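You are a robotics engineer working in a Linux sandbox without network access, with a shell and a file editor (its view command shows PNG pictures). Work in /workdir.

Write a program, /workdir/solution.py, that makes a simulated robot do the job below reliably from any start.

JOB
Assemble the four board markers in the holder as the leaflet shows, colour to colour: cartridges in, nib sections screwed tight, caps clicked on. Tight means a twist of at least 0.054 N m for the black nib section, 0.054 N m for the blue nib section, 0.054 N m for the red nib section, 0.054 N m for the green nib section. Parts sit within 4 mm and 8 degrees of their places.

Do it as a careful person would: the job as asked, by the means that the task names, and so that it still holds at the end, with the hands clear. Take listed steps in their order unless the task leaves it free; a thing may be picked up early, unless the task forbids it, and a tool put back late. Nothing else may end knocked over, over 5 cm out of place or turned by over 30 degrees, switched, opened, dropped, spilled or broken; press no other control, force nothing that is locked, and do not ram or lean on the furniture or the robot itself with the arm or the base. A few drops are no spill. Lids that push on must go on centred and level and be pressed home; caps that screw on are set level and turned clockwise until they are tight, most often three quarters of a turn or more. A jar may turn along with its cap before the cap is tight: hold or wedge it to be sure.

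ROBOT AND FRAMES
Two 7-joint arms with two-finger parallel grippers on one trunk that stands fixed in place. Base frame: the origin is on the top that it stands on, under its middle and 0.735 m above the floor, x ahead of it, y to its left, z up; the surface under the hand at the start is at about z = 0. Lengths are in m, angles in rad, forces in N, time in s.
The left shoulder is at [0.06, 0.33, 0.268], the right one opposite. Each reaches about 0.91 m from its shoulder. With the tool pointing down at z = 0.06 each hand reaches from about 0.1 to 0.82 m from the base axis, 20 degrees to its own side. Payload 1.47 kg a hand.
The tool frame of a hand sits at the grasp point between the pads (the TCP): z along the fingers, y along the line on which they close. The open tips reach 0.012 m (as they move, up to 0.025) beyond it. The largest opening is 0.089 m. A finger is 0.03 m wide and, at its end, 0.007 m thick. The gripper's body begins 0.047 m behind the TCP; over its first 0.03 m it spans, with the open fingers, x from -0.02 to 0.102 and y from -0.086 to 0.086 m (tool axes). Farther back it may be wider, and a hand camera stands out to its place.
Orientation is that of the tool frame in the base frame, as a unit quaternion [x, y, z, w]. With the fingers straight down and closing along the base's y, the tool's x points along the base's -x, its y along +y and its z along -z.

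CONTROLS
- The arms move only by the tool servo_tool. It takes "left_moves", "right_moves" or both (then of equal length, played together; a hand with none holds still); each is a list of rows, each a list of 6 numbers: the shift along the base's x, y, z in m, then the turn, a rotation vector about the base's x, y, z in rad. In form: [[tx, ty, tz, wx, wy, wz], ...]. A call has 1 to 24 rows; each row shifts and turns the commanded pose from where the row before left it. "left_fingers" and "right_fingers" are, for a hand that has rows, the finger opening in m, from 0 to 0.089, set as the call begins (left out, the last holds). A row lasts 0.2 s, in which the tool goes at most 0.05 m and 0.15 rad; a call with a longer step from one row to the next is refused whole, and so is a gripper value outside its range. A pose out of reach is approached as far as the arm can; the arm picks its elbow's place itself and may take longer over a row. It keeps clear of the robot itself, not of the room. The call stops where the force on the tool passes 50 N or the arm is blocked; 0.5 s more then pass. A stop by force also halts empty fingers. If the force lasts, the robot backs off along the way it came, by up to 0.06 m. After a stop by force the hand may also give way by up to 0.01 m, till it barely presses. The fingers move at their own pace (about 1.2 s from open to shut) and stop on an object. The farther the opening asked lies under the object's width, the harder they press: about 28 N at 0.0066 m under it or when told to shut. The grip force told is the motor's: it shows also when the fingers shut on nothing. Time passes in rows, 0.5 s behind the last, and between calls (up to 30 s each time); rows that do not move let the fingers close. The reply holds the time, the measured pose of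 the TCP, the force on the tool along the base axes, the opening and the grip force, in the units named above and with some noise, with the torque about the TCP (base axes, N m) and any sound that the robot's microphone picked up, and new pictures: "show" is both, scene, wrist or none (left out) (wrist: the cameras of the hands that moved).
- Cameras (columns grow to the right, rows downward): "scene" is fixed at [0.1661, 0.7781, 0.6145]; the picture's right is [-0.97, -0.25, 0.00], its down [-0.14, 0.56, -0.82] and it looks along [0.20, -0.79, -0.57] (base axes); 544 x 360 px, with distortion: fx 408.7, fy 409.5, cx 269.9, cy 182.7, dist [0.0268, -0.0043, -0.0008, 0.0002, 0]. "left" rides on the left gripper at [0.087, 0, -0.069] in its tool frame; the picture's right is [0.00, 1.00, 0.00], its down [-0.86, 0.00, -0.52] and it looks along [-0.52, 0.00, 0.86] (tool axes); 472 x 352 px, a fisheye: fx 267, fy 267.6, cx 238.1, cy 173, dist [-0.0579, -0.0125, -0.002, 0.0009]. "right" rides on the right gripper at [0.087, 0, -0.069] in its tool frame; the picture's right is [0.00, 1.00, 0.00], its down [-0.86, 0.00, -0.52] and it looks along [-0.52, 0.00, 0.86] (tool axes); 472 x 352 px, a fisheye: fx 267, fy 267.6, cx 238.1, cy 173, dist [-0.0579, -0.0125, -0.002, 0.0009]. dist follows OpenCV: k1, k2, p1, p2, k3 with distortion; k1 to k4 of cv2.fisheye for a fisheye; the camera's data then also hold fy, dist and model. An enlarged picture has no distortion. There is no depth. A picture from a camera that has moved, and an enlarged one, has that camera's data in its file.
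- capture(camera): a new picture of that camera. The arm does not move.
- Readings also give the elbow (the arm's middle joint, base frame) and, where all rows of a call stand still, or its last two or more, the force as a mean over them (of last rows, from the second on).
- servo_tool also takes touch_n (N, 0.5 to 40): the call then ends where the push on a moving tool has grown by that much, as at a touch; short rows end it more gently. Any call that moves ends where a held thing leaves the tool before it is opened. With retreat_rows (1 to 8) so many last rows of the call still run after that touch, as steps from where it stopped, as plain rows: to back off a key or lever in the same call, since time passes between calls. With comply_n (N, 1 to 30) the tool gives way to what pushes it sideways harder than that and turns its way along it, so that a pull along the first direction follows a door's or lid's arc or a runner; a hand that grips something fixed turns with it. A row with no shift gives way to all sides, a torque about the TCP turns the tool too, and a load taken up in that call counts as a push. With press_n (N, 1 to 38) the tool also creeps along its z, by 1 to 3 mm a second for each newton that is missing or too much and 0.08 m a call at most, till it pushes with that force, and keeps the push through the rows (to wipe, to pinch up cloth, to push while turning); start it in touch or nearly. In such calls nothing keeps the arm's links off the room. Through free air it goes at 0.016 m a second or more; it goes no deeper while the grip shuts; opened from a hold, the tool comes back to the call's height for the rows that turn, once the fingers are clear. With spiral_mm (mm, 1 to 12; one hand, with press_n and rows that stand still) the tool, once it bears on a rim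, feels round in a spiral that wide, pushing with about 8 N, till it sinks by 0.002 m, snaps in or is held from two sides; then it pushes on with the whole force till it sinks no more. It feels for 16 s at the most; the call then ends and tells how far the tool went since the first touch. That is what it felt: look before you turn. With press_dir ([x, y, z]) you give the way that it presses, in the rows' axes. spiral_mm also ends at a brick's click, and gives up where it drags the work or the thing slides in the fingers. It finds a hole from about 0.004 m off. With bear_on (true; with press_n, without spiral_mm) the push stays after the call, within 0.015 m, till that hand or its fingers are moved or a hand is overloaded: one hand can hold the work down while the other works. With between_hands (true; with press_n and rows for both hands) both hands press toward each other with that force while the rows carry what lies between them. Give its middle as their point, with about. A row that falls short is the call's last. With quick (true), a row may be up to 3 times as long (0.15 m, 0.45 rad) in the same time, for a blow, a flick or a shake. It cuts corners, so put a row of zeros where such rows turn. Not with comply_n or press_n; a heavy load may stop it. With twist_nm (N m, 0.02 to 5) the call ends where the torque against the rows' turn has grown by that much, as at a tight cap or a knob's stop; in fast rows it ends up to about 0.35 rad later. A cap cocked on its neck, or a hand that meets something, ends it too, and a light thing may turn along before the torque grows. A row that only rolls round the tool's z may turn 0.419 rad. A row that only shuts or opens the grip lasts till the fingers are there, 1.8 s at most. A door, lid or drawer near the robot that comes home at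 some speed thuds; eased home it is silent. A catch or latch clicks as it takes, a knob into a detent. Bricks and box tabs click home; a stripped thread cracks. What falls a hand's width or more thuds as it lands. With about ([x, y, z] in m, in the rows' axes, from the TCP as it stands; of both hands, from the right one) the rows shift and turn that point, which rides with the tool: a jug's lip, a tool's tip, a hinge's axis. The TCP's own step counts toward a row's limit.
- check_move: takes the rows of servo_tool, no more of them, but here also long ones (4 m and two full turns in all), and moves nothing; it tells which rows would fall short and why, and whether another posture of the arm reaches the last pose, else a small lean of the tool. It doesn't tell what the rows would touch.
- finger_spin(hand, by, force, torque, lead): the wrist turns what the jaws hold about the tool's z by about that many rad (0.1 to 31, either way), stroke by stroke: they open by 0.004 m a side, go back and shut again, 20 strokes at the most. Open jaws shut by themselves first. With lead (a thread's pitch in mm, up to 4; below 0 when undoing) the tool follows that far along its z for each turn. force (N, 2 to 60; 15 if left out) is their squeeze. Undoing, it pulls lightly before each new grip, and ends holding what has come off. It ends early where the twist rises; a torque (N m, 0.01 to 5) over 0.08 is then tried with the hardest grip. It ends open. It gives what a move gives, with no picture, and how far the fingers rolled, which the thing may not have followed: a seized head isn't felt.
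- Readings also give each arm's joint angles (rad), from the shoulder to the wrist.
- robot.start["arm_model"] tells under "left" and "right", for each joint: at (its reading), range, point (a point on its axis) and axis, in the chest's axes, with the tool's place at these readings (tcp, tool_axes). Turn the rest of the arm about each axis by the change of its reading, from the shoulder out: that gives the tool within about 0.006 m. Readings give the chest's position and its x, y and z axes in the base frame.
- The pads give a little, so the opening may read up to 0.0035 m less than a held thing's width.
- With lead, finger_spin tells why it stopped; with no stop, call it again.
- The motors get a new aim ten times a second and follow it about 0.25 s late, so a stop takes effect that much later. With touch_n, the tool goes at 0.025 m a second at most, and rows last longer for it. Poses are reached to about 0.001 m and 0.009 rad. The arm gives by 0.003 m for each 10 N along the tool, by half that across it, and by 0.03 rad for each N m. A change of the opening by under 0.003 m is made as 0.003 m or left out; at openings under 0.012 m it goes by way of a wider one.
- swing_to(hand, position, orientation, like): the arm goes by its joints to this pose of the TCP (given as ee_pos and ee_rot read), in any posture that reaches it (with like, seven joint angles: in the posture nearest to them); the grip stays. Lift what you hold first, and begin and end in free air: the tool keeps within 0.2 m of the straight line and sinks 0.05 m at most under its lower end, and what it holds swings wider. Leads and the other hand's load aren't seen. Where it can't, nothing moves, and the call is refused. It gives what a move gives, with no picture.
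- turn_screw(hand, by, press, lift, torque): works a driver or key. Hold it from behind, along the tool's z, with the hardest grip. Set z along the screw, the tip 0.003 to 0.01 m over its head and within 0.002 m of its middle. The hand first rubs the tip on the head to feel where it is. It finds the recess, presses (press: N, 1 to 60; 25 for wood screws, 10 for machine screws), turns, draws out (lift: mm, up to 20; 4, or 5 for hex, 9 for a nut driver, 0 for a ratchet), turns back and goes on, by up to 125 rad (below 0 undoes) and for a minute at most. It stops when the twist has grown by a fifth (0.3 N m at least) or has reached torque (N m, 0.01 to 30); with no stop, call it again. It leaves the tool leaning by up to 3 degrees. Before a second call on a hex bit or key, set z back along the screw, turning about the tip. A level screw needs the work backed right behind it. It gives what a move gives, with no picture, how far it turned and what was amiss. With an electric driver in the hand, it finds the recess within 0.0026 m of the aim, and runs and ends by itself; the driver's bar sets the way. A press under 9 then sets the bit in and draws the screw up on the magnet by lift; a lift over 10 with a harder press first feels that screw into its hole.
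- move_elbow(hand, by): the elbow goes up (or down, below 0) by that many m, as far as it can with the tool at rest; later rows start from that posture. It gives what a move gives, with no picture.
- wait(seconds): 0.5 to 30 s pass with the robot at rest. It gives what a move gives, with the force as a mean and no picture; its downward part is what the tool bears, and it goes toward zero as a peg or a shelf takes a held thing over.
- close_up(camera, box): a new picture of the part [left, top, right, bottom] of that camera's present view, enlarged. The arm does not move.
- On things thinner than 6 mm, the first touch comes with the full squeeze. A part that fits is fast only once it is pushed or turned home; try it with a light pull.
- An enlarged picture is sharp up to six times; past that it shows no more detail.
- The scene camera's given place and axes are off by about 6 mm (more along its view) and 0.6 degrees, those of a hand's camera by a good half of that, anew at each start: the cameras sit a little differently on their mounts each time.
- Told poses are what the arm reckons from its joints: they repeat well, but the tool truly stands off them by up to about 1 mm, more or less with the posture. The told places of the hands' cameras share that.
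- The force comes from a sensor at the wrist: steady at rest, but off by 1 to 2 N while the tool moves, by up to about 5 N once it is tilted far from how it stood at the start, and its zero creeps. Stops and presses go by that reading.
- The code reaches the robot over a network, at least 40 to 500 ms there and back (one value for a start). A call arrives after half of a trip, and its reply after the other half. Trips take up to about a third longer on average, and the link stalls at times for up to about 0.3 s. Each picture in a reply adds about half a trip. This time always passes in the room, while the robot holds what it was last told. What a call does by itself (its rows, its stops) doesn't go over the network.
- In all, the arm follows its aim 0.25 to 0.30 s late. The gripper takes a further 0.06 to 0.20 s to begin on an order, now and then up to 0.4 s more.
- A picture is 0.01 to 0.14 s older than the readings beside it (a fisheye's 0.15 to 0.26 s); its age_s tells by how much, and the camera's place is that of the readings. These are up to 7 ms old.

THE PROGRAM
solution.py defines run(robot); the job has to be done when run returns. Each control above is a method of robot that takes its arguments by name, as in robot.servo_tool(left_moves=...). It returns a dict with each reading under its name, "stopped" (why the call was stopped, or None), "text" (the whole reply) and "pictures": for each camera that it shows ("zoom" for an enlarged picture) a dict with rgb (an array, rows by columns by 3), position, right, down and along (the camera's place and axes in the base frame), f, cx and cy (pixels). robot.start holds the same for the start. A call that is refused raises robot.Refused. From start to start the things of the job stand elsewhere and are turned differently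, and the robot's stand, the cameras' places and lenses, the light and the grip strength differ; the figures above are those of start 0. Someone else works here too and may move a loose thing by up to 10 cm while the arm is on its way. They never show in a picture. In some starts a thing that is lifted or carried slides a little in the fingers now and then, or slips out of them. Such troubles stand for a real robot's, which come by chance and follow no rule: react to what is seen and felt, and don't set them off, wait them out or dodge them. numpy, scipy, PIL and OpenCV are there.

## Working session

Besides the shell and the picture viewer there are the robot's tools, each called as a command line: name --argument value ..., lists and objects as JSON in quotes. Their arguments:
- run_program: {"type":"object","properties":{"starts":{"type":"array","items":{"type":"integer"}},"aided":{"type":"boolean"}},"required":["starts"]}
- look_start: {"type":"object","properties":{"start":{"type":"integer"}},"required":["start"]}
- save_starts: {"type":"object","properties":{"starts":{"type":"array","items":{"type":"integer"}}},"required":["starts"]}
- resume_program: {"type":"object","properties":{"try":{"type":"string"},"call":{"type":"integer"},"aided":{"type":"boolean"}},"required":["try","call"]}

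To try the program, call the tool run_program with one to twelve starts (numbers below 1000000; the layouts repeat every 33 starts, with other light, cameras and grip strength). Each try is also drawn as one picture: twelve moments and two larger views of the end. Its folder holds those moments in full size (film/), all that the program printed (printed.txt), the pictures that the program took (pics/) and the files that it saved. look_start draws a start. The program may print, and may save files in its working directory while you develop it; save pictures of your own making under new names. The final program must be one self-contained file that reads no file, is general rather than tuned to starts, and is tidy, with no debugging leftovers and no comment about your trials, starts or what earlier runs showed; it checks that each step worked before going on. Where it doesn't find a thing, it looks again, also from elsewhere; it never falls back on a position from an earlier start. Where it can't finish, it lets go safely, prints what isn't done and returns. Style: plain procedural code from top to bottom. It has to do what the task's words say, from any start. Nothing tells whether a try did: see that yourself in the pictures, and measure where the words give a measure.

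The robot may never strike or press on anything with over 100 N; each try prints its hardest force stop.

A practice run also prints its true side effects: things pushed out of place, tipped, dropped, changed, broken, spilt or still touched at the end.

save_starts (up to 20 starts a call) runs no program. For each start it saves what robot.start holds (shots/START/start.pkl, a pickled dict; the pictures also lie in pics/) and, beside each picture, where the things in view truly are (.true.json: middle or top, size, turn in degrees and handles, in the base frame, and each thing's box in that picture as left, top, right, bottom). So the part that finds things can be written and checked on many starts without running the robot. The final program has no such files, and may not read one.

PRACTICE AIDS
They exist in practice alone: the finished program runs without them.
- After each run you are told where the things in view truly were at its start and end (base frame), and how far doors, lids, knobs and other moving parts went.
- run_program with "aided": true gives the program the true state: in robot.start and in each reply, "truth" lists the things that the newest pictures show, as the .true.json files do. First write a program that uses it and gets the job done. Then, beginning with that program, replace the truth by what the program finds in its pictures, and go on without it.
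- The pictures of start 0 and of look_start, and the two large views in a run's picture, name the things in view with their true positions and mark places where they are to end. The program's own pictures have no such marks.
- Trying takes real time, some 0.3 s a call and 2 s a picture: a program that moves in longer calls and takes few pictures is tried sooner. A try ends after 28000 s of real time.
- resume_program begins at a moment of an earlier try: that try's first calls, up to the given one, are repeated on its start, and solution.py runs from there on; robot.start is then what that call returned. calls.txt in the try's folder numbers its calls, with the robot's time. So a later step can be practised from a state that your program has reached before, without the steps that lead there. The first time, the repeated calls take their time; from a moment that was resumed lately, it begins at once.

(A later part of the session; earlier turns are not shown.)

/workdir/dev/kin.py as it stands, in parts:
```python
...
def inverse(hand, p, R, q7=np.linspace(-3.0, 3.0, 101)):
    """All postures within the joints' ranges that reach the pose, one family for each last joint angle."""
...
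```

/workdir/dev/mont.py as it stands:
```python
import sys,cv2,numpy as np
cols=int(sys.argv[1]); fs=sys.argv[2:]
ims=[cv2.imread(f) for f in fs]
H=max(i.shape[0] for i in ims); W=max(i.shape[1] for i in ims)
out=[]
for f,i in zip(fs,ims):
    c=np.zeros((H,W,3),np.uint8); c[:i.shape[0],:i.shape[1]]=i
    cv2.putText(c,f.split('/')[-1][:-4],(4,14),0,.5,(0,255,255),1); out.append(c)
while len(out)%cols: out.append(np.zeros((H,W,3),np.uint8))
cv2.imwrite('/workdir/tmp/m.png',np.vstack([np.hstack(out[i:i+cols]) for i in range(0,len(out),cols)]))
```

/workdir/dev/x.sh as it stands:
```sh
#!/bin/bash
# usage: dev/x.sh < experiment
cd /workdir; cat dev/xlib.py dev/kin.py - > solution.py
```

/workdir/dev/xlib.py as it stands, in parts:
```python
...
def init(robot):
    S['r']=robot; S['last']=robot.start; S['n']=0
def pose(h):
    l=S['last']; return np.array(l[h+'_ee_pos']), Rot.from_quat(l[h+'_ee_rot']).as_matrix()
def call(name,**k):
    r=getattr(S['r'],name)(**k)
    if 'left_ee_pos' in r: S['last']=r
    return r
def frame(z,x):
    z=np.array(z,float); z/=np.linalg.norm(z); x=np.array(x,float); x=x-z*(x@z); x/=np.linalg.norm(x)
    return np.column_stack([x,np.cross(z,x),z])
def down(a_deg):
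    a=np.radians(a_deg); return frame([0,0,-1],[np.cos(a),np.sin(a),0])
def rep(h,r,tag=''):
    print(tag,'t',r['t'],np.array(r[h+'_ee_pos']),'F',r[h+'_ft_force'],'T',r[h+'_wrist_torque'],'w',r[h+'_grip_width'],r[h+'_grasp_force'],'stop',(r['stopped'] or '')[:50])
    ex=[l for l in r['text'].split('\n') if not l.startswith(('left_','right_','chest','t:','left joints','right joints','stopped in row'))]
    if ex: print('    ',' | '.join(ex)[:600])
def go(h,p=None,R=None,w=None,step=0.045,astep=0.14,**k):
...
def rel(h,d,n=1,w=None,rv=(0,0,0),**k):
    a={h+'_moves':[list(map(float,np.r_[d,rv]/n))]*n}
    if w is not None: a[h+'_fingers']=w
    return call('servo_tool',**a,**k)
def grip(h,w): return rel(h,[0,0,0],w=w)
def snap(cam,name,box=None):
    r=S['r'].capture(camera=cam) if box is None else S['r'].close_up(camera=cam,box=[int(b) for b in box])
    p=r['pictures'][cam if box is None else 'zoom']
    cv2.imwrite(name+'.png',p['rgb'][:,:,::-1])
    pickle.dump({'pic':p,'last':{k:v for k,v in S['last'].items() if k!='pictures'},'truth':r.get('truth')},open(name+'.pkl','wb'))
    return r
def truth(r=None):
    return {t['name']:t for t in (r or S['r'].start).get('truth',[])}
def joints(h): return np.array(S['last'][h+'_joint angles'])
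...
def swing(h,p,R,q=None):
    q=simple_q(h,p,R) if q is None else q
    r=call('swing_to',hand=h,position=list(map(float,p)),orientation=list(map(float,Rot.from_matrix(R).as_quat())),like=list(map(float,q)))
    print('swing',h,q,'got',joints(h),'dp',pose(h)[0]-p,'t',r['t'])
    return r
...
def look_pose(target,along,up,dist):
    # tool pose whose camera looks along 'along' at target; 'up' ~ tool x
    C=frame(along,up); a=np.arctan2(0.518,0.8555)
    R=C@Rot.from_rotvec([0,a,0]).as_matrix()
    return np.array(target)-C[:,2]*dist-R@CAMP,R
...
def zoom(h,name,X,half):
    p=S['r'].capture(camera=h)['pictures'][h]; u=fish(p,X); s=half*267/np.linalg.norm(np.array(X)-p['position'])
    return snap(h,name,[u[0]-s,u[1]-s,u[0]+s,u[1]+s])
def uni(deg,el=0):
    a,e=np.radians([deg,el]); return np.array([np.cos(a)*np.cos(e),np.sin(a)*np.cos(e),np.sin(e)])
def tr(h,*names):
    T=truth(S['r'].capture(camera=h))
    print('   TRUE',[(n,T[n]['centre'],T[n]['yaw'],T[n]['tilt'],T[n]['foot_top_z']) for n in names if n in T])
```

```bash
cd /workdir; d=$(ls -d runs/* | tail -1); echo $d; head -12 $d/printed.txt; cat $d/calls.txt | tail -22 | tr '\n' ';'; python3 dev/mont.py 3 $d/s?.png
```

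```text
runs/012_start1
swing left [ 0.2563 -0.4244 -0.0221  2.3882 -0.0098  1.1777  0.24  ] got [ 0.246 -0.424 -0.012  2.389 -0.005  1.176  0.236] dp [-0.0002 -0.0004  0.0001] t 124.1
swing right [ 1.446  -0.3735  0.0157  2.5736 -1.0983  1.1449 -1.08  ] got [ 1.395 -0.372  0.059  2.571 -1.084  1.133 -1.091] dp [ 0.0006 -0.0001  0.    ] t 127.8
swing right [ 1.7325  0.4199 -0.3751  2.0975 -1.1746  0.8795 -0.84  ] got [ 1.688  0.417 -0.328  2.091 -1.182  0.897 -0.841] dp [ 0.0005  0.     -0.0002] t 131.1
 t 132.6 [0.3571 0.1501 0.0751] F [-0.1, -0.5, 0.1] T [-0.02, 0.02, 0.06] w 0.034 0.1 stop 
 t 134.6 [0.3569 0.1494 0.0755] F [-0.4, -0.2, 0.0] T [-0.06, -0.02, 0.03] w 0.0192 27.9 stop 
   TRUE [('black nib section', [0.367, 0.149, 0.128], -15.0, 1, [0.105, 0.151]), ('black barrel', [0.367, 0.149, 0.061], -84.0, 1, [0.014, 0.107])]
swing left [ 0.5598 -0.3763 -0.027   2.4369 -0.0112  1.0809  0.54  ] got [ 0.536 -0.374 -0.003  2.435 -0.003  1.082  0.531] dp [-0.0001 -0.0004 -0.0003] t 135.9
 t 137.6 [0.367  0.1505 0.133 ] F [0.1, 0.0, 0.2] T [0.0, 0.03, 0.0] w 0.0296 0.0 stop 
 t 139.8 [0.3668 0.1497 0.1336] F [0.3, -1.5, 0.0] T [-0.07, 0.03, -0.01] w 0.0192 28.0 stop 
   TRUE [('black nib section', [0.367, 0.149, 0.128], -15.0, 0, [0.105, 0.151]), ('black barrel', [0.367, 0.15, 0.061], -84.0, 0, [0.014, 0.107])]
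spin t 179.0 [0.3699 0.1494 0.1386] F [-0.1, -0.1, 0.1] T [0.02, 0.0, 0.0] w 0.0748 0.0 stop 
     fingers rolled: 3.142 | strokes: 5
127 129.4 s servo_tool;128 131.1 s swing_to;129 132.6 s servo_tool;130 134.6 s servo_tool;131 134.6 s capture;132 135.9 s swing_to;133 137.6 s servo_tool;134 139.8 s servo_tool;135 139.8 s capture;136 139.9 s close_up;137 179.0 s finger_spin;138 179.1 s capture;139 202.7 s finger_spin;140 202.7 s capture;141 220.2 s finger_spin;142 220.2 s capture;143 237.3 s finger_spin;144 237.4 s capture;145 260.2 s finger_spin;146 260.3 s capture;147 260.4 s capture;148 260.5 s capture;
```

View /workdir/tmp/m.png

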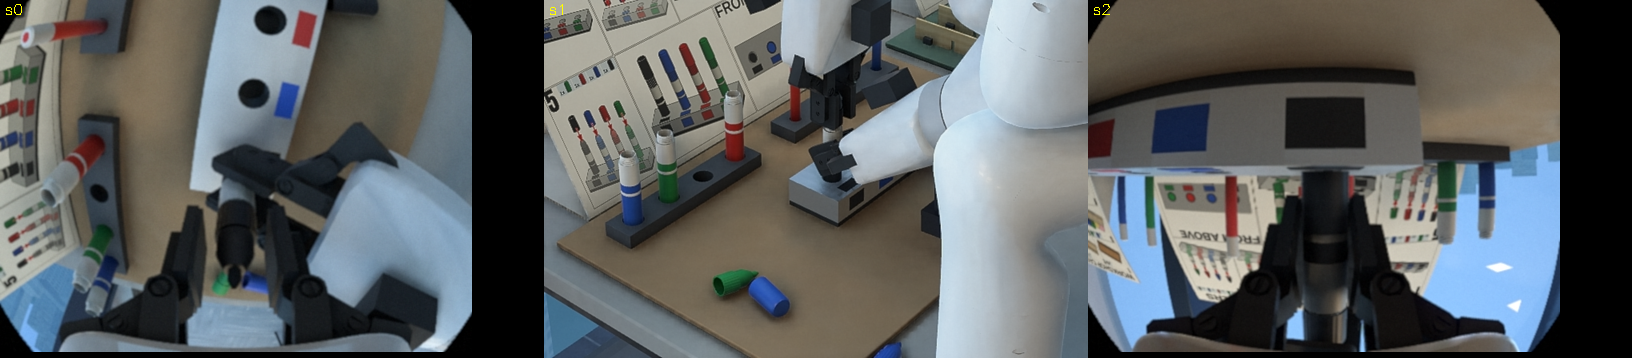

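```bash
cd /workdir
dev/x.sh <<'E'
def run(robot):
    init(robot); h='left'; g='right'; Z=np.array([0,0,1.])
    tot=0
    for i in range(12):
        rel(h,[0,0,0],w=0.026)
        rel(h,[0,0,0],rv=(0,0,0.7 if i==0 else 1.4),n=4)
        grip(h,0.012)
        y0=pose(h)[1]
        r=rel(h,[0,0,-0.00045],rv=(0,0,-1.4),n=7,twist_nm=0.03)
        a=Rot.from_matrix(pose(h)[1]@y0.T).as_rotvec()[2]; tot+=a
        rep(h,r,'stroke %.2f'%tot); print('     other',r['right_wrist_torque'],r['right_ft_force'],joints(h))
        if r['stopped']: break
    for i in range(14):
        r=rel(h,[0,0,0],rv=(0,0,-0.05),n=1); a=Rot.from_matrix(pose(h)[1]@y0.T).as_rotvec()[2]
        rep(h,r,'%.3f %s'%(a,r['right_wrist_torque']))
    tr(h,'black nib section','black barrel')
E
```

```text
(no output)
```

resume_program --try "runs/012_start1" --call 134 --aided true

```text
start 1: the program ran to its end; ended at 157 s after 19 calls; force stops 0; side effects: marker black barrel is still touched; marker black nose is still touched; picture: runs/013_start1/film.png
truly, at the start (base frame, m): marker holder middle [0.367, 0.075, 0.024], turned -90.0 degrees; black barrel middle [0.487, 0.215, 0.055], turned -90.0 degrees; black ink cartridge middle [0.487, 0.015, 0.06], turned -90.0 degrees; blue barrel middle [0.487, 0.315, 0.055], turned -90.0 degrees; blue ink cartridge middle [0.487, -0.085, 0.06], turned -90.0 degrees; red barrel middle [0.487, 0.165, 0.055], turned -90.0 degrees; red ink cartridge middle [0.487, 0.065, 0.06], turned -90.0 degrees; green barrel middle [0.487, 0.265, 0.055], turned -90.0 degrees; green ink cartridge middle [0.487, -0.035, 0.06], turned -90.0 degrees; black nib section middle [0.306, 0.247, 0.017], turned 110.0 degrees; black marker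 cap middle [0.309, 0.013, 0.019], turned -73.0 degrees; blue nib section middle [0.181, 0.3, 0.009], turned -170.0 degrees; blue marker cap middle [0.307, 0.316, 0.019], turned -105.0 degrees; red nib section middle [0.133, 0.166, 0.009], turned -84.0 degrees; red marker cap middle [0.318, -0.068, 0.019], turned -72.0 degrees; green nib section middle [0.349, 0.313, 0.017], turned -40.0 degrees
truly, at the end (base frame, m): marker holder middle [0.367, 0.075, 0.024], turned -90.0 degrees; black barrel middle [0.366, 0.15, 0.061], turned -84.0 degrees; blue barrel middle [0.487, 0.315, 0.055], turned -90.0 degrees; blue ink cartridge middle [0.487, -0.085, 0.06], turned -90.0 degrees; red barrel middle [0.487, 0.165, 0.055], turned -90.0 degrees; red ink cartridge middle [0.487, 0.065, 0.06], turned -90.0 degrees; green barrel middle [0.487, 0.265, 0.055], turned -90.0 degrees; green ink cartridge middle [0.487, -0.035, 0.06], turned -90.0 degrees; black nib section middle [0.366, 0.15, 0.128], turned -82.0 degrees; black marker cap middle [0.309, 0.013, 0.019], turned -73.0 degrees; blue nib section middle [0.181, 0.3, 0.009], turned -170.0 degrees; blue marker cap middle [0.307, 0.316, 0.019], turned -105.0 degrees; red marker cap middle [0.318, -0.068, 0.019], turned -72.0 degrees; green nib section middle [0.349, 0.313, 0.017], turned -40.0 degrees; green marker cap middle [0.17, -0.094, 0.011], turned -109.0 degrees; brown work board middle [0.367, 0.115, 0.012], turned -90.0 degrees
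stroke -0.49 t 145.6 [0.3677 0.1503 0.1333] F [0.9, -0.8, 0.2] T [-0.02, 0.03, -0.01] w 0.0196 28.2 stop stopped in row 4 (left hand): the torque grew by t
     other [-0.08, -0.04, 0.04] [-0.7, 0.5, 0.0] [ 0.48  -0.244  0.047  2.592  0.023  0.785  0.724]
-0.534 [-0.08, -0.02, 0.01] t 146.4 [0.3678 0.1502 0.1333] F [0.5, -0.4, 0.2] T [0.01, 0.06, 0.0] w 0.0196 27.9 stop 
-0.584 [-0.08, -0.02, 0.01] t 147.3 [0.3678 0.1502 0.1333] F [0.4, -0.4, 0.2] T [0.03, 0.05, 0.02] w 0.0196 28.5 stop 
-0.638 [-0.07, -0.02, 0.01] t 148.1 [0.3679 0.1502 0.1333] F [0.5, -0.2, 0.6] T [0.0, 0.07, 0.01] w 0.0196 28.2 stop 
-0.688 [-0.07, -0.02, -0.01] t 148.9 [0.3679 0.1501 0.1333] F [0.4, 0.0, 0.4] T [-0.01, 0.06, 0.01] w 0.0196 27.5 stop 
-0.736 [-0.07, 0.0, 0.01] t 149.8 [0.3679 0.15   0.1333] F [0.1, -0.4, 0.4] T [0.03, 0.03, 0.01] w 0.0196 27.8 stop 
-0.786 [-0.04, 0.0, 0.05] t 150.6 [0.3679 0.15   0.1332] F [0.2, 0.1, 0.2] T [-0.06, 0.06, 0.01] w 0.0196 28.0 stop 
-0.832 [-0.06, 0.01, 0.03] t 151.4 [0.3679 0.15   0.1332] F [0.1, -0.2, 0.2] T [-0.02, 0.05, 0.01] w 0.0196 27.8 stop 
-0.884 [-0.06, 0.01, 0.03] t 152.2 [0.3676 0.1498 0.1332] F [0.0, -0.1, 0.1] T [-0.01, 0.02, 0.0] w 0.0196 28.8 stop 
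-0.937 [-0.05, -0.01, 0.04] t 153.0 [0.3676 0.1498 0.1332] F [-0.1, -0.1, 0.3] T [-0.02, 0.02, 0.01] w 0.0196 28.1 stop 
-0.983 [-0.07, 0.01, 0.01] t 153.9 [0.3676 0.1497 0.1332] F [0.2, 0.0, 0.3] T [-0.03, 0.06, 0.0] w 0.0196 27.6 stop 
-1.030 [-0.06, -0.01, 0.02] t 154.7 [0.3676 0.1496 0.1331] F [0.2, -0.2, -0.1] T [-0.01, 0.06, 0.0] w 0.0196 27.5 stop 
-1.084 [-0.16, -0.07, -0.01] t 155.5 [0.3673 0.1501 0.1332] F [0.6, -0.9, 0.5] T [0.05, 0.05, 0.0] w 0.0196 28.6 stop 
-1.135 [-0.14, -0.05, -0.01] t 156.3 [0.3675 0.1498 0.1332] F [0.6, -0.8, 0.5] T [0.02, 0.08, 0.0] w 0.0196 28.0 stop 
-1.185 [-0.13, -0.02, -0.02] t 157.2 [0.3675 0.1496 0.1331] F [0.1, -0.7, -0.1] T [0.0, 0.03, 0.01] w 0.0196 28.0 stop 
   TRUE [('black nib section', [0.366, 0.15, 0.128], -82.0, 0, [0.105, 0.151]), ('black barrel', [0.366, 0.15, 0.061], -84.0, 0, [0.014, 0.107])]
```

```bash
cd /workdir; d=$(ls -d runs/* | tail -1); echo $d; head -22 $d/printed.txt; tail -1 $d/calls.txt
```

```text
runs/013_start1
stroke -0.49 t 145.6 [0.3677 0.1503 0.1333] F [0.9, -0.8, 0.2] T [-0.02, 0.03, -0.01] w 0.0196 28.2 stop stopped in row 4 (left hand): the torque grew by t
     other [-0.08, -0.04, 0.04] [-0.7, 0.5, 0.0] [ 0.48  -0.244  0.047  2.592  0.023  0.785  0.724]
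-0.534 [-0.08, -0.02, 0.01] t 146.4 [0.3678 0.1502 0.1333] F [0.5, -0.4, 0.2] T [0.01, 0.06, 0.0] w 0.0196 27.9 stop 
-0.584 [-0.08, -0.02, 0.01] t 147.3 [0.3678 0.1502 0.1333] F [0.4, -0.4, 0.2] T [0.03, 0.05, 0.02] w 0.0196 28.5 stop 
-0.638 [-0.07, -0.02, 0.01] t 148.1 [0.3679 0.1502 0.1333] F [0.5, -0.2, 0.6] T [0.0, 0.07, 0.01] w 0.0196 28.2 stop 
-0.688 [-0.07, -0.02, -0.01] t 148.9 [0.3679 0.1501 0.1333] F [0.4, 0.0, 0.4] T [-0.01, 0.06, 0.01] w 0.0196 27.5 stop 
-0.736 [-0.07, 0.0, 0.01] t 149.8 [0.3679 0.15   0.1333] F [0.1, -0.4, 0.4] T [0.03, 0.03, 0.01] w 0.0196 27.8 stop 
-0.786 [-0.04, 0.0, 0.05] t 150.6 [0.3679 0.15   0.1332] F [0.2, 0.1, 0.2] T [-0.06, 0.06, 0.01] w 0.0196 28.0 stop 
-0.832 [-0.06, 0.01, 0.03] t 151.4 [0.3679 0.15   0.1332] F [0.1, -0.2, 0.2] T [-0.02, 0.05, 0.01] w 0.0196 27.8 stop 
-0.884 [-0.06, 0.01, 0.03] t 152.2 [0.3676 0.1498 0.1332] F [0.0, -0.1, 0.1] T [-0.01, 0.02, 0.0] w 0.0196 28.8 stop 
-0.937 [-0.05, -0.01, 0.04] t 153.0 [0.3676 0.1498 0.1332] F [-0.1, -0.1, 0.3] T [-0.02, 0.02, 0.01] w 0.0196 28.1 stop 
-0.983 [-0.07, 0.01, 0.01] t 153.9 [0.3676 0.1497 0.1332] F [0.2, 0.0, 0.3] T [-0.03, 0.06, 0.0] w 0.0196 27.6 stop 
-1.030 [-0.06, -0.01, 0.02] t 154.7 [0.3676 0.1496 0.1331] F [0.2, -0.2, -0.1] T [-0.01, 0.06, 0.0] w 0.0196 27.5 stop 
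-1.084 [-0.16, -0.07, -0.01] t 155.5 [0.3673 0.1501 0.1332] F [0.6, -0.9, 0.5] T [0.05, 0.05, 0.0] w 0.0196 28.6 stop 
-1.135 [-0.14, -0.05, -0.01] t 156.3 [0.3675 0.1498 0.1332] F [0.6, -0.8, 0.5] T [0.02, 0.08, 0.0] w 0.0196 28.0 stop 
-1.185 [-0.13, -0.02, -0.02] t 157.2 [0.3675 0.1496 0.1331] F [0.1, -0.7, -0.1] T [0.0, 0.03, 0.01] w 0.0196 28.0 stop 
   TRUE [('black nib section', [0.366, 0.15, 0.128], -82.0, 0, [0.105, 0.151]), ('black barrel', [0.366, 0.15, 0.061], -84.0, 0, [0.014, 0.107])]
153 157.2 s capture
```

```bash
cd /workdir; dev/x.sh <<'E'
def run(robot):
    init(robot); h='left'; g='right'; Z=np.array([0,0,1.])
    tot=0
    for i in range(10):
        rel(h,[0,0,0],w=0.026)
        rel(h,[0,0,0],rv=(0,0,0.7 if i==0 else 1.4),n=4)
        grip(h,0.012)
        y0=pose(h)[1]
        if i==9: break
        r=rel(h,[0,0,-0.00045],rv=(0,0,-1.4),n=7,twist_nm=0.07)
        a=Rot.from_matrix(pose(h)[1]@y0.T).as_rotvec()[2]; tot+=a
        print('stroke %.2f'%tot,r['left_ft_force'],r['left_wrist_torque'],bool(r['stopped']))
    for i in range(17):
        r=rel(h,[0,0,0],rv=(0,0,-0.1),n=1); a=Rot.from_matrix(pose(h)[1]@y0.T).as_rotvec()[2]
        r2=call('wait',seconds=1)
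        print('%.2f'%(tot+a),r['left_wrist_torque'][2],r['right_wrist_torque'][2],r2['left_wrist_torque'][2],r2['left_ft_force'],[l for l in r['text'].split('\n') if 'sound' in l or 'hear' in l])
    tr(h,'black nib section','black barrel')
E
```

```text
(no output)
```

resume_program --try "runs/012_start1" --call 134 --aided true

```text
start 1: the program ran to its end; ended at 246 s after 74 calls; force stops 0; side effects: marker black barrel is still touched; marker black nose is still touched; picture: runs/014_start1/film.png
truly, at the start (base frame, m): marker holder middle [0.367, 0.075, 0.024], turned -90.0 degrees; black barrel middle [0.487, 0.215, 0.055], turned -90.0 degrees; black ink cartridge middle [0.487, 0.015, 0.06], turned -90.0 degrees; blue barrel middle [0.487, 0.315, 0.055], turned -90.0 degrees; blue ink cartridge middle [0.487, -0.085, 0.06], turned -90.0 degrees; red barrel middle [0.487, 0.165, 0.055], turned -90.0 degrees; red ink cartridge middle [0.487, 0.065, 0.06], turned -90.0 degrees; green barrel middle [0.487, 0.265, 0.055], turned -90.0 degrees; green ink cartridge middle [0.487, -0.035, 0.06], turned -90.0 degrees; black nib section middle [0.306, 0.247, 0.017], turned 110.0 degrees; black marker cap middle [0.309, 0.013, 0.019], turned -73.0 degrees; blue nib section middle [0.181, 0.3, 0.009], turned -170.0 degrees; blue marker cap middle [0.307, 0.316, 0.019], turned -105.0 degrees; red nib section middle [0.133, 0.166, 0.009], turned -84.0 degrees; red marker cap middle [0.318, -0.068, 0.019], turned -72.0 degrees; green nib section middle [0.349, 0.313, 0.017], turned -40.0 degrees
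truly, at the end (base frame, m): marker holder middle [0.367, 0.075, 0.024], turned -90.0 degrees; black barrel middle [0.366, 0.151, 0.061], turned -83.0 degrees; blue barrel middle [0.487, 0.315, 0.055], turned -90.0 degrees; blue ink cartridge middle [0.487, -0.085, 0.06], turned -90.0 degrees; red barrel middle [0.487, 0.165, 0.055], turned -90.0 degrees; red ink cartridge middle [0.487, 0.065, 0.06], turned -90.0 degrees; green barrel middle [0.487, 0.265, 0.055], turned -90.0 degrees; green ink cartridge middle [0.487, -0.035, 0.06], turned -90.0 degrees; black nib section middle [0.366, 0.151, 0.124], turned -117.0 degrees; black marker cap middle [0.309, 0.013, 0.019], turned -73.0 degrees; blue nib section middle [0.181, 0.3, 0.009], turned -170.0 degrees; blue marker cap middle [0.307, 0.316, 0.019], turned -105.0 degrees; red marker cap middle [0.318, -0.068, 0.019], turned -72.0 degrees; green nib section middle [0.349, 0.313, 0.017], turned -40.0 degrees; green marker cap middle [0.17, -0.094, 0.011], turned -109.0 degrees; brown work board middle [0.367, 0.115, 0.012], turned -90.0 degrees
stroke -1.41 [2.1, -3.2, 0.2] [0.05, 0.05, 0.01] False
stroke -2.81 [1.1, -2.1, 0.4] [-0.04, -0.01, 0.0] False
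stroke -4.22 [1.5, -2.7, 0.4] [-0.01, 0.01, 0.02] False
stroke -5.63 [1.8, -2.6, 0.2] [0.01, 0.06, 0.01] False
stroke -7.03 [1.8, -2.3, 0.3] [0.01, 0.04, 0.02] False
stroke -8.44 [0.4, -3.1, 0.3] [-0.08, 0.1, 0.01] False
stroke -9.85 [0.5, -3.3, 0.1] [-0.04, 0.09, 0.0] False
stroke -11.25 [-0.9, -2.4, 0.1] [0.01, 0.11, -0.01] False
stroke -12.65 [0.4, -1.2, 0.5] [0.02, 0.03, 0.0] False
-12.75 0.02 -0.02 0.0 [0.6, -0.6, 0.3] []
-12.85 0.01 0.01 0.01 [1.4, -2.5, 0.7] []
-12.95 0.0 0.03 -0.01 [1.0, -1.0, 0.3] []
-13.05 0.01 0.03 0.0 [1.1, -1.3, 0.3] []
-13.15 0.0 0.03 0.0 [0.9, -1.3, 0.4] []
-13.25 0.01 0.03 0.01 [1.6, -2.5, 0.4] []
-13.35 0.01 0.03 0.01 [1.2, -2.4, 0.7] []
-13.45 0.0 0.02 0.01 [2.0, -2.7, 0.4] []
-13.55 0.01 0.01 0.01 [1.8, -2.5, 0.6] []
-13.65 0.01 0.04 0.01 [2.0, -2.5, 0.6] []
-13.75 0.01 0.02 0.0 [2.4, -2.7, 0.3] []
-13.85 0.0 0.01 0.02 [1.7, -2.8, 0.6] []
-13.95 0.0 0.02 0.0 [2.4, -2.6, 0.6] []
-14.05 0.01 0.02 0.0 [2.0, -2.8, 0.5] []
-14.15 0.0 0.04 0.0 [2.0, -2.8, 0.5] []
-14.25 0.0 0.05 0.0 [0.3, -4.4, 0.3] []
-14.35 0.01 0.04 0.0 [1.0, -4.1, 0.7] []
   TRUE [('black nib section', [0.366, 0.151, 0.124], -117.0, 0, [0.101, 0.147]), ('black barrel', [0.366, 0.151, 0.061], -83.0, 0, [0.014, 0.107])]
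```

```bash
cd /workdir; dev/x.sh <<'E'
def run(robot):
    init(robot); h='left'; g='right'; Z=np.array([0,0,1.])
    tot=-14.35
    for i in range(6):
        rel(h,[0,0,0],w=0.026)
        rel(h,[0,0,0],rv=(0,0,1.7 if i==0 else 1.4),n=5)
        grip(h,0.012)
        y0=pose(h)[1]; hi=0
        for j in range(14):
            r=rel(h,[0,0,0],rv=(0,0,-0.1),n=1); a=Rot.from_matrix(pose(h)[1]@y0.T).as_rotvec()[2]
            t=r['left_wrist_torque'][2]
            if t>0.02 or hi:
                hi+=1
                r2=call('wait',seconds=1)
                print('%.2f'%(tot+a),t,r['right_wrist_torque'][2],r2['left_wrist_torque'][2],r2['left_ft_force'],[l for l in r['text'].split('\n') if 'sound' in l or 'hear' in l or 'crack' in l])
        tot+=a; print('stroke',tot)
        tr(h,'black nib section','black barrel')
        if hi>9: break
    print(r['text'])
E
```

```text
(no output)
```

resume_program --try "runs/014_start1" --call 208 --aided true

```text
start 1: the program ran to its end; ended at 338 s after 88 calls; force stops 0; side effects: marker black barrel is still touched; marker black nose is still touched; picture: runs/015_start1/film.png
truly, at the start (base frame, m): marker holder middle [0.367, 0.075, 0.024], turned -90.0 degrees; black barrel middle [0.487, 0.215, 0.055], turned -90.0 degrees; black ink cartridge middle [0.487, 0.015, 0.06], turned -90.0 degrees; blue barrel middle [0.487, 0.315, 0.055], turned -90.0 degrees; blue ink cartridge middle [0.487, -0.085, 0.06], turned -90.0 degrees; red barrel middle [0.487, 0.165, 0.055], turned -90.0 degrees; red ink cartridge middle [0.487, 0.065, 0.06], turned -90.0 degrees; green barrel middle [0.487, 0.265, 0.055], turned -90.0 degrees; green ink cartridge middle [0.487, -0.035, 0.06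], turned -90.0 degrees; black nib section middle [0.306, 0.247, 0.017], turned 110.0 degrees; black marker cap middle [0.309, 0.013, 0.019], turned -73.0 degrees; blue nib section middle [0.181, 0.3, 0.009], turned -170.0 degrees; blue marker cap middle [0.307, 0.316, 0.019], turned -105.0 degrees; red nib section middle [0.133, 0.166, 0.009], turned -84.0 degrees; red marker cap middle [0.318, -0.068, 0.019], turned -72.0 degrees; green nib section middle [0.349, 0.313, 0.017], turned -40.0 degrees
truly, at the end (base frame, m): marker holder middle [0.367, 0.075, 0.024], turned -90.0 degrees; black barrel middle [0.367, 0.15, 0.061], turned -83.0 degrees; blue barrel middle [0.487, 0.315, 0.055], turned -90.0 degrees; blue ink cartridge middle [0.487, -0.085, 0.06], turned -90.0 degrees; red barrel middle [0.487, 0.165, 0.055], turned -90.0 degrees; red ink cartridge middle [0.487, 0.065, 0.06], turned -90.0 degrees; green barrel middle [0.487, 0.265, 0.055], turned -90.0 degrees; green ink cartridge middle [0.487, -0.035, 0.06], turned -90.0 degrees; black nib section middle [0.367, 0.15, 0.122], turned -15.0 degrees; black marker cap middle [0.309, 0.013, 0.019], turned -73.0 degrees; blue nib section middle [0.181, 0.3, 0.009], turned -170.0 degrees; blue marker cap middle [0.307, 0.316, 0.019], turned -105.0 degrees; red marker cap middle [0.318, -0.068, 0.019], turned -72.0 degrees; green nib section middle [0.349, 0.313, 0.017], turned -40.0 degrees; green marker cap middle [0.17, -0.094, 0.011], turned -109.0 degrees; brown work board middle [0.367, 0.115, 0.012], turned -90.0 degrees
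stroke -15.755334266911728
   TRUE [('black nib section', [0.366, 0.15, 0.123], 162.0, 0, [0.1, 0.146]), ('black barrel', [0.367, 0.15, 0.061], -83.0, 0, [0.014, 0.107])]
stroke -17.158110398174212
   TRUE [('black nib section', [0.366, 0.15, 0.123], 82.0, 0, [0.1, 0.146]), ('black barrel', [0.366, 0.15, 0.061], -83.0, 0, [0.014, 0.107])]
-18.46 0.03 0.03 0.03 [2.1, -2.7, 0.4] []
-18.56 0.06 0.01 0.05 [0.9, -4.3, 0.6] []
stroke -18.55643690429672
   TRUE [('black nib section', [0.366, 0.151, 0.122], 2.0, 0, [0.099, 0.146]), ('black barrel', [0.366, 0.151, 0.061], -83.0, 0, [0.014, 0.107])]
-18.65 0.06 -0.04 0.07 [0.3, -0.3, 0.7] []
-18.75 0.08 -0.05 0.08 [0.4, -0.5, 0.7] []
-18.85 0.24 -0.19 0.23 [0.0, -0.9, 0.4] []
-18.95 0.22 -0.17 0.2 [0.9, -1.2, 0.2] []
-19.05 0.18 -0.09 0.17 [1.1, -1.4, 0.6] []
-19.15 0.07 -0.02 0.07 [1.4, -2.2, 0.3] []
-19.25 0.2 -0.13 0.2 [1.0, -2.3, 0.2] []
-19.35 0.3 -0.25 0.28 [1.5, -2.8, 0.3] []
-19.45 0.24 -0.15 0.22 [1.2, -2.5, 0.5] []
-19.55 0.18 -0.12 0.18 [1.0, -2.4, 0.6] []
-19.66 0.11 -0.05 0.11 [-1.0, -2.0, 0.9] []
-19.75 0.18 -0.12 0.16 [-0.7, -2.5, 0.9] []
-19.85 0.33 -0.27 0.31 [0.8, -2.4, 0.5] []
-19.95 0.25 -0.19 0.23 [-0.5, -1.9, 0.5] []
stroke -19.94655894334705
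   TRUE [('black nib section', [0.367, 0.15, 0.122], -15.0, 0, [0.099, 0.145]), ('black barrel', [0.367, 0.15, 0.061], -83.0, 0, [0.014, 0.107])]
t: 336.8
left_ee_pos: [0.3666, 0.1504, 0.1272]
left_ee_rot: [0.941, -0.338, 0.0, 0.003]
left_ft_force: [-0.7, -3.4, 0.7]
left_wrist_torque: [-0.03, 0.0, 0.25]
left_grip_width: 0.0196
left_grasp_force: 27.8
left_joint angles: [0.524, -0.229, 0.003, 2.599, 0.009, 0.77, -0.169]
left_elbow: [0.0469, 0.3381, 0.565]
right_ee_pos: [0.3573, 0.1496, 0.075]
right_ee_rot: [0.0, 0.887, -0.001, 0.463]
right_ft_force: [-0.2, 2.7, 1.7]
right_wrist_torque: [-0.2, 0.02, -0.19]
right_grip_width: 0.0192
right_grasp_force: 28.1
right_joint angles: [1.602, 0.531, -0.36, 2.04, -1.269, 0.782, -0.791]
right_elbow: [0.0729, -0.139, 0.496]
left joints allow a turn about the tool's z of: [2.967, -3.316]
chest position: [0.0001, -0.0, 0.2681]
chest axes: [[1.0, 0.0, 0.0], [0.0, 1.0, 0.0], [0.0, 0.0, 1.0]]
```

```bash
cd /workdir
cat runs/011_start1/calls.txt | tail -13 | tr '\n' ';'; dev/x.sh <<'E'
def run(robot):
    init(robot); h='left'
    p0=np.array([0.367,0.15,0.133]); tot=0
    for i in range(20):
        go(h,p0,w=0.026)
        rel(h,[0,0,0],rv=(0,0,0.7 if i==0 else 1.4),n=4)
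        go(h,p0); grip(h,0.012)
        s=0.003 if i<3 else 0.0045 if i<12 else 0.006
        r=rel(h,[0,-s,0],n=2); f=r['left_ft_force']
        y0=pose(h)[1]
        r=rel(h,[0,0,-0.00045],rv=(0,0,-1.4),n=7,twist_nm=0.09)
        a=Rot.from_matrix(pose(h)[1]@y0.T).as_rotvec()[2]; tot+=a
        T=truth(robot.capture(camera=h))
        print('stroke %.2f'%tot,f,r['left_ft_force'],r['left_wrist_torque'][2],bool(r['stopped']),T['black barrel']['yaw'],T['black barrel']['tilt'],T['black nib section']['centre'],T['marker holder']['centre'],T['marker holder']['tilt'])
        rel(h,[0,s,0],n=2)
        p0[2]-=0.0003
        if r['stopped'] and r['left_wrist_torque'][2]>0.08: break
E
```

```text
123 120.8 s close_up;124 122.2 s servo_tool;125 124.1 s swing_to;126 125.8 s servo_tool;127 127.8 s servo_tool;128 127.8 s capture;129 145.3 s finger_spin;130 145.4 s capture;131 163.9 s finger_spin;132 164.0 s capture;133 182.1 s finger_spin;134 182.2 s capture;135 182.3 s capture;
```

resume_program --try "runs/011_start1" --call 126 --aided true

```text
start 1: the program ran to its end; ended at 321 s after 160 calls; force stops 0; side effects: marker black nose is still touched; picture: runs/016_start1/film.png
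truly, at the start (base frame, m): marker holder middle [0.367, 0.075, 0.024], turned -90.0 degrees; black barrel middle [0.487, 0.215, 0.055], turned -90.0 degrees; black ink cartridge middle [0.487, 0.015, 0.06], turned -90.0 degrees; blue barrel middle [0.487, 0.315, 0.055], turned -90.0 degrees; blue ink cartridge middle [0.487, -0.085, 0.06], turned -90.0 degrees; red barrel middle [0.487, 0.165, 0.055], turned -90.0 degrees; red ink cartridge middle [0.487, 0.065, 0.06], turned -90.0 degrees; green barrel middle [0.487, 0.265, 0.055], turned -90.0 degrees; green ink cartridge middle [0.487, -0.035, 0.06], turned -90.0 degrees; black nib section middle [0.306, 0.247, 0.017], turned 110.0 degrees; black marker cap middle [0.309, 0.013, 0.019], turned -73.0 degrees; blue nib section middle [0.181, 0.3, 0.009], turned -170.0 degrees; blue marker cap middle [0.307, 0.316, 0.019], turned -105.0 degrees; red nib section middle [0.133, 0.166, 0.009], turned -84.0 degrees; red marker cap middle [0.318, -0.068, 0.019], turned -72.0 degrees; green nib section middle [0.349, 0.313, 0.017], turned -40.0 degrees
truly, at the end (base frame, m): marker holder middle [0.367, 0.073, 0.024], turned -90.0 degrees; black barrel middle [0.367, 0.149, 0.06], turned 95.0 degrees; blue barrel middle [0.487, 0.315, 0.055], turned -90.0 degrees; blue ink cartridge middle [0.487, -0.085, 0.06], turned -90.0 degrees; red barrel middle [0.487, 0.165, 0.055], turned -90.0 degrees; red ink cartridge middle [0.487, 0.065, 0.06], turned -90.0 degrees; green barrel middle [0.487, 0.265, 0.055], turned -90.0 degrees; green ink cartridge middle [0.487, -0.035, 0.06], turned -90.0 degrees; black nib section middle [0.367, 0.149, 0.122], turned 175.0 degrees; black marker cap middle [0.309, 0.012,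 0.019], turned -73.0 degrees; blue nib section middle [0.181, 0.3, 0.009], turned -170.0 degrees; blue marker cap middle [0.307, 0.315, 0.019], turned -105.0 degrees; red nib section middle [0.133, 0.166, 0.009], turned -84.0 degrees; red marker cap middle [0.318, -0.069, 0.019], turned -72.0 degrees; green nib section middle [0.349, 0.312, 0.017], turned -40.0 degrees; green marker cap middle [0.17, -0.094, 0.011], turned -109.0 degrees
stroke -1.41 [0.2, 3.2, 1.2] [0.6, 1.5, 0.3] 0.0 False -120.0 2 [0.367, 0.146, 0.128] [0.367, 0.075, 0.024] 0
stroke -2.80 [0.6, 2.6, 1.1] [-0.2, 1.0, 0.2] -0.01 False -143.0 2 [0.367, 0.147, 0.128] [0.367, 0.075, 0.024] 0
stroke -4.21 [0.1, 2.4, 0.3] [0.4, 1.6, 2.5] -0.01 False -147.0 1 [0.368, 0.147, 0.127] [0.367, 0.075, 0.024] 0
stroke -5.61 [-0.1, 4.1, 1.6] [0.6, 1.3, 0.1] 0.01 False -171.0 3 [0.366, 0.145, 0.127] [0.367, 0.075, 0.024] 0
stroke -7.00 [-0.2, 3.3, 1.5] [0.4, 2.0, 0.6] 0.0 False -176.0 3 [0.368, 0.144, 0.127] [0.367, 0.075, 0.024] 0
stroke -8.40 [0.1, 3.6, 1.2] [0.3, 2.0, 2.6] 0.01 False -177.0 3 [0.367, 0.145, 0.126] [0.367, 0.075, 0.024] 0
stroke -9.81 [0.2, 3.1, 1.7] [0.0, 1.2, 2.9] 0.01 False 180.0 3 [0.367, 0.144, 0.126] [0.367, 0.075, 0.024] 0
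stroke -11.20 [-0.7, 3.6, 1.7] [1.0, 1.5, 0.2] 0.0 False 152.0 2 [0.367, 0.146, 0.125] [0.367, 0.074, 0.024] 0
stroke -12.60 [-1.7, 4.5, 4.3] [0.2, 2.6, 3.1] 0.0 False 151.0 4 [0.368, 0.143, 0.125] [0.367, 0.074, 0.024] 0
stroke -14.00 [-0.2, 3.4, 1.5] [0.3, 0.8, 0.6] -0.01 False 130.0 3 [0.367, 0.144, 0.125] [0.367, 0.074, 0.024] 0
stroke -15.40 [-0.4, 3.6, 1.8] [0.8, 2.5, 0.7] 0.0 False 122.0 3 [0.367, 0.144, 0.124] [0.367, 0.074, 0.024] 0
stroke -16.81 [-1.0, 3.6, 2.1] [0.5, 2.3, 0.8] 0.0 False 114.0 3 [0.367, 0.145, 0.124] [0.367, 0.074, 0.024] 0
stroke -18.21 [-0.3, 4.2, 1.9] [-0.1, 1.5, 3.1] -0.01 False 101.0 3 [0.367, 0.144, 0.123] [0.367, 0.074, 0.024] 0
stroke -19.61 [-0.7, 4.0, 2.5] [0.2, 2.7, 2.9] 0.0 False 101.0 4 [0.368, 0.143, 0.123] [0.367, 0.074, 0.024] 0
stroke -21.01 [-0.9, 4.1, 2.6] [0.5, 2.5, 2.9] 0.01 False 101.0 4 [0.368, 0.143, 0.123] [0.367, 0.074, 0.024] 0
stroke -22.42 [0.0, 4.1, 1.5] [-0.7, 1.6, 2.8] -0.01 False 54.0 4 [0.367, 0.143, 0.122] [0.367, 0.074, 0.024] 0
stroke -23.81 [-1.1, 4.6, 2.5] [-0.4, 2.5, 3.2] 0.02 False -22.0 4 [0.368, 0.142, 0.122] [0.367, 0.074, 0.024] 0
stroke -25.22 [-1.2, 4.0, 2.6] [-0.1, 2.1, 3.5] -0.01 False -101.0 4 [0.368, 0.143, 0.122] [0.367, 0.074, 0.024] 0
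stroke -26.62 [-0.6, 4.4, 1.9] [-0.4, 2.8, 3.1] 0.0 False 177.0 4 [0.367, 0.142, 0.122] [0.367, 0.074, 0.024] 0
stroke -28.02 [-0.4, 4.2, 1.9] [0.6, 1.5, 2.6] 0.02 False 95.0 3 [0.367, 0.143, 0.122] [0.367, 0.073, 0.024] 0
```

```bash
cd /workdir
dev/x.sh <<'E'
def run(robot):
    init(robot); h='left'; g='right'; Z=np.array([0,0,1.])
    grip(h,0.03); rel(h,[0,0,0.1],n=3); grip(g,0.034); rel(g,-0.07*pose(g)[1][:,2],n=3); rel(g,[0,0,0.1],n=3); swing(g,[0.3,-0.3,0.3],down(0))
    # black cap at (0.309,0.013): look at it
    p,R=look_pose([0.309,0.013,0.019],[0,0,-1],uni(0),0.3); swing(h,p,R); zoom(h,'k0',[0.309,0.013,0.019],0.05)
    c=np.array([0.307,0.316,0.019]); uh=uni(165); th=np.radians(45)
    base=c-0.019*uh; gp=base+0.017*uh
    R=frame(-np.cos(th)*Z-np.sin(th)*uh, Z)
    print(len(inverse(h,c,R)))
    uh=uni(17+180); c=np.array([0.309,0.013,0.019]); base=c-0.019*uh; gp=base+0.017*uh
E
python3 - <<'E'
import cv2
im=cv2.imread('/workdir/runs/006_start1/b3.png'); cv2.imwrite('/workdir/tmp/m.png',cv2.resize(im[:200],None,fx=3,fy=3,interpolation=cv2.INTER_CUBIC))
E
```

```text
(no output)
```

resume_program --try "runs/015_start1" --call 296 --aided true

```text
start 1: the program crashed; ended at 345 s after 6 calls; force stops 0; side effects: none; picture: runs/017_start1/film.png
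truly, at the start (base frame, m): marker holder middle [0.367, 0.075, 0.024], turned -90.0 degrees; black barrel middle [0.487, 0.215, 0.055], turned -90.0 degrees; black ink cartridge middle [0.487, 0.015, 0.06], turned -90.0 degrees; blue barrel middle [0.487, 0.315, 0.055], turned -90.0 degrees; blue ink cartridge middle [0.487, -0.085, 0.06], turned -90.0 degrees; red barrel middle [0.487, 0.165, 0.055], turned -90.0 degrees; red ink cartridge middle [0.487, 0.065, 0.06], turned -90.0 degrees; green barrel middle [0.487, 0.265, 0.055], turned -90.0 degrees; green ink cartridge middle [0.487, -0.035, 0.06], turned -90.0 degrees; black nib section middle [0.306, 0.247, 0.017], turned 110.0 degrees; black marker cap middle [0.309, 0.013, 0.019], turned -73.0 degrees; blue nib section middle [0.181, 0.3, 0.009], turned -170.0 degrees; blue marker cap middle [0.307, 0.316, 0.019], turned -105.0 degrees; red nib section middle [0.133, 0.166, 0.009], turned -84.0 degrees; red marker cap middle [0.318, -0.068, 0.019], turned -72.0 degrees; green nib section middle [0.349, 0.313, 0.017], turned -40.0 degrees
truly, at the end (base frame, m): marker holder middle [0.367, 0.075, 0.024], turned -90.0 degrees; black barrel middle [0.367, 0.15, 0.061], turned -83.0 degrees; blue barrel middle [0.487, 0.315, 0.055], turned -90.0 degrees; blue ink cartridge middle [0.487, -0.085, 0.06], turned -90.0 degrees; red barrel middle [0.487, 0.165, 0.055], turned -90.0 degrees; red ink cartridge middle [0.487, 0.065, 0.06], turned -90.0 degrees; green barrel middle [0.487, 0.265, 0.055], turned -90.0 degrees; green ink cartridge middle [0.487, -0.035, 0.06], turned -90.0 degrees; black nib section middle [0.367, 0.15, 0.122], turned -14.0 degrees; black marker cap middle [0.309, 0.013,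 0.019], turned -73.0 degrees; blue nib section middle [0.181, 0.3, 0.009], turned -170.0 degrees; blue marker cap middle [0.307, 0.316, 0.019], turned -105.0 degrees; red marker cap middle [0.318, -0.068, 0.019], turned -72.0 degrees; green nib section middle [0.349, 0.313, 0.017], turned -40.0 degrees; green marker cap middle [0.17, -0.094, 0.011], turned -109.0 degrees; brown work board middle [0.367, 0.115, 0.012], turned -90.0 degrees
Traceback (most recent call last):
  File "solution.py", line 152, in run
    grip(h,0.03); rel(h,[0,0,0.1],n=3); grip(g,0.034); rel(g,-0.07*pose(g)[1][:,2],n=3); rel(g,[0,0,0.1],n=3); swing(g,[0.3,-0.3,0.3],down(0))
                                                                                                               ~~~~~^^^^^^^^^^^^^^^^^^^^^^^^^^
  File "solution.py", line 56, in swing
    r=call('swing_to',hand=h,position=list(map(float,p)),orientation=list(map(float,Rot.from_matrix(R).as_quat())),like=list(map(float,q)))
  File "solution.py", line 10, in call
    r=getattr(S['r'],name)(**k)
Refused: it found no way there; nothing moved
```

```bash
cd /workdir; d=$(ls -d runs/* | tail -1); echo $d;tail -1 $d/calls.txt; python3 dev/mont.py 3 $d/k?.png
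```

```text
runs/017_start1
301 344.7 s servo_tool[ WARN:0@0.007] global loadsave.cpp:275 findDecoder imread_('runs/017_start1/k?.png'): can't open/read file: check file path/integrity
Traceback (most recent call last):
  File "/workdir/dev/mont.py", line 4, in <module>
    H=max(i.shape[0] for i in ims); W=max(i.shape[1] for i in ims)
  File "/workdir/dev/mont.py", line 4, in <genexpr>
    H=max(i.shape[0] for i in ims); W=max(i.shape[1] for i in ims)
          ^^^^^^^
AttributeError: 'NoneType' object has no attribute 'shape'
```

View /workdir/tmp/m.png

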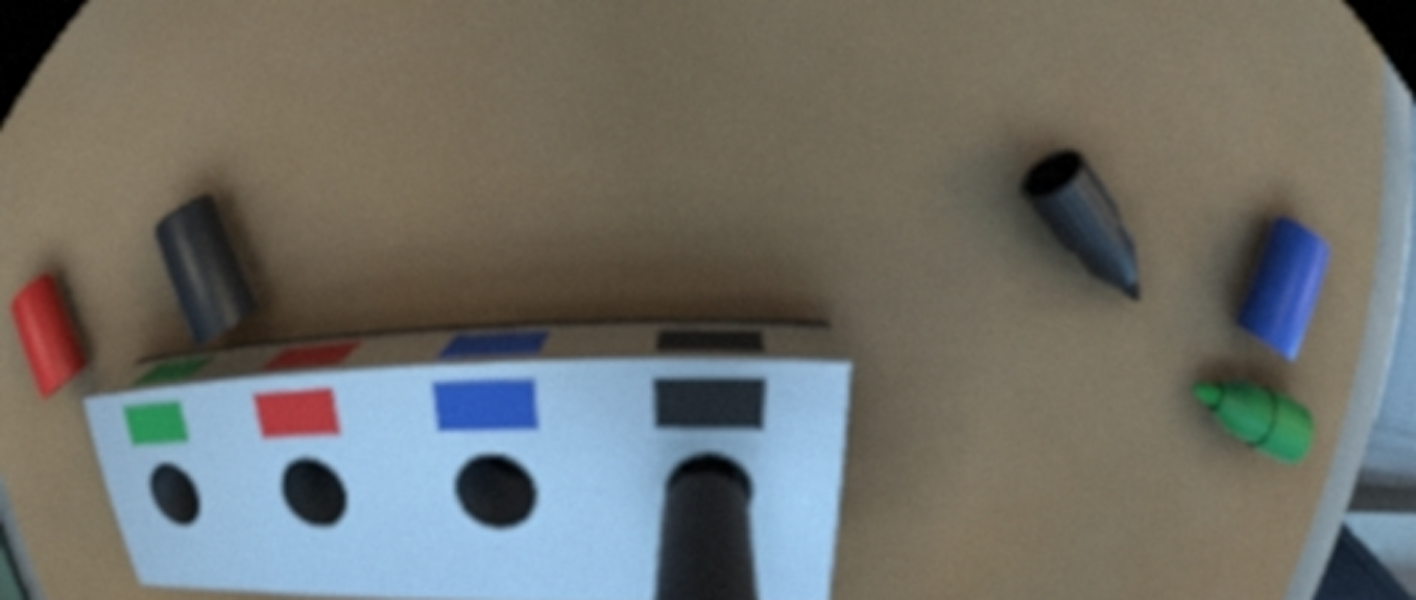

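```bash
cd /workdir; dev/x.sh <<'E'
def run(robot):
    init(robot); h='left'; g='right'; Z=np.array([0,0,1.])
    swing(h,[0.35,0.35,0.3],down(0))
    c=np.array([0.309,0.013,0.019]); uh=uni(197); th=np.radians(45)
    base=c-0.019*uh; gp=base+0.022*uh
    R=frame(-np.cos(th)*Z-np.sin(th)*uh, Z)
    p=np.array([gp[0],gp[1],0.0095])-R@[-0.015,0,0.0255]
    swing(g,p+[0,0,0.08],R); grip(g,0.036)
    rep(g,go(g,p+[0,0,0.008],R,step=0.02)); rep(g,go(g,p,R,step=0.002,touch_n=3))
    rep(g,grip(g,0.014)); snap(g,'k0')
    p,R=pose(g); ub=R.T@uh; bb=R.T@(base-p); print(ub,bb)
    rel(g,[0,0,0.2],n=6); zoom(g,'k1',pose(g)[0]+pose(g)[1]@bb,0.03)
    al=np.arccos(-ub[2]); az=uni(30)
    R2=frame(-np.cos(al)*Z+np.sin(al)*az,-Z)
    top=np.array([0.367,0.15,0.117]); p2=top-R2@bb
    swing(g,p2+[0,0,0.08],R2); go(g,p2+[0,0,0.033],R2); zoom(g,'k2',top+[0,0,0.025],0.03)
    for i in range(20):
        r=rel(g,[0,0,-0.002],n=1,touch_n=3)
        if i>10 or r['stopped']: rep(g,r,'down %.4f'%(pose(g)[0][2]-p2[2]))
        if r['stopped'] or r[g+'_ft_force'][2]>2.5: break
    rep(g,grip(g,0.036)); rel(g,-0.05*R2[:,2],n=3)
    zoom(g,'k3',top+[0,0,0.01],0.03); tr(g,'black marker cap')
    rel(g,[0,0,0.1],n=3); swing(g,[0.3,-0.2,0.3],down(0))
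    grip(h,0.0); swing(h,[0.367,0.15,0.24],down(0))
    go(h,[0.367,0.15,0.19]); rep(h,rel(h,[0,0,-0.02],n=10,touch_n=2),'touch')
    for i in range(14):
        r=rel(h,[0,0,-0.001]); rep(h,r)
        if r['left_ft_force'][2]>36: break
    rel(h,[0,0,0.04],n=2); grip(h,0.036); tr(h,'black marker cap'); zoom(h,'k4',top+[0,0,0.01],0.03)
E
```

```text
(no output)
```

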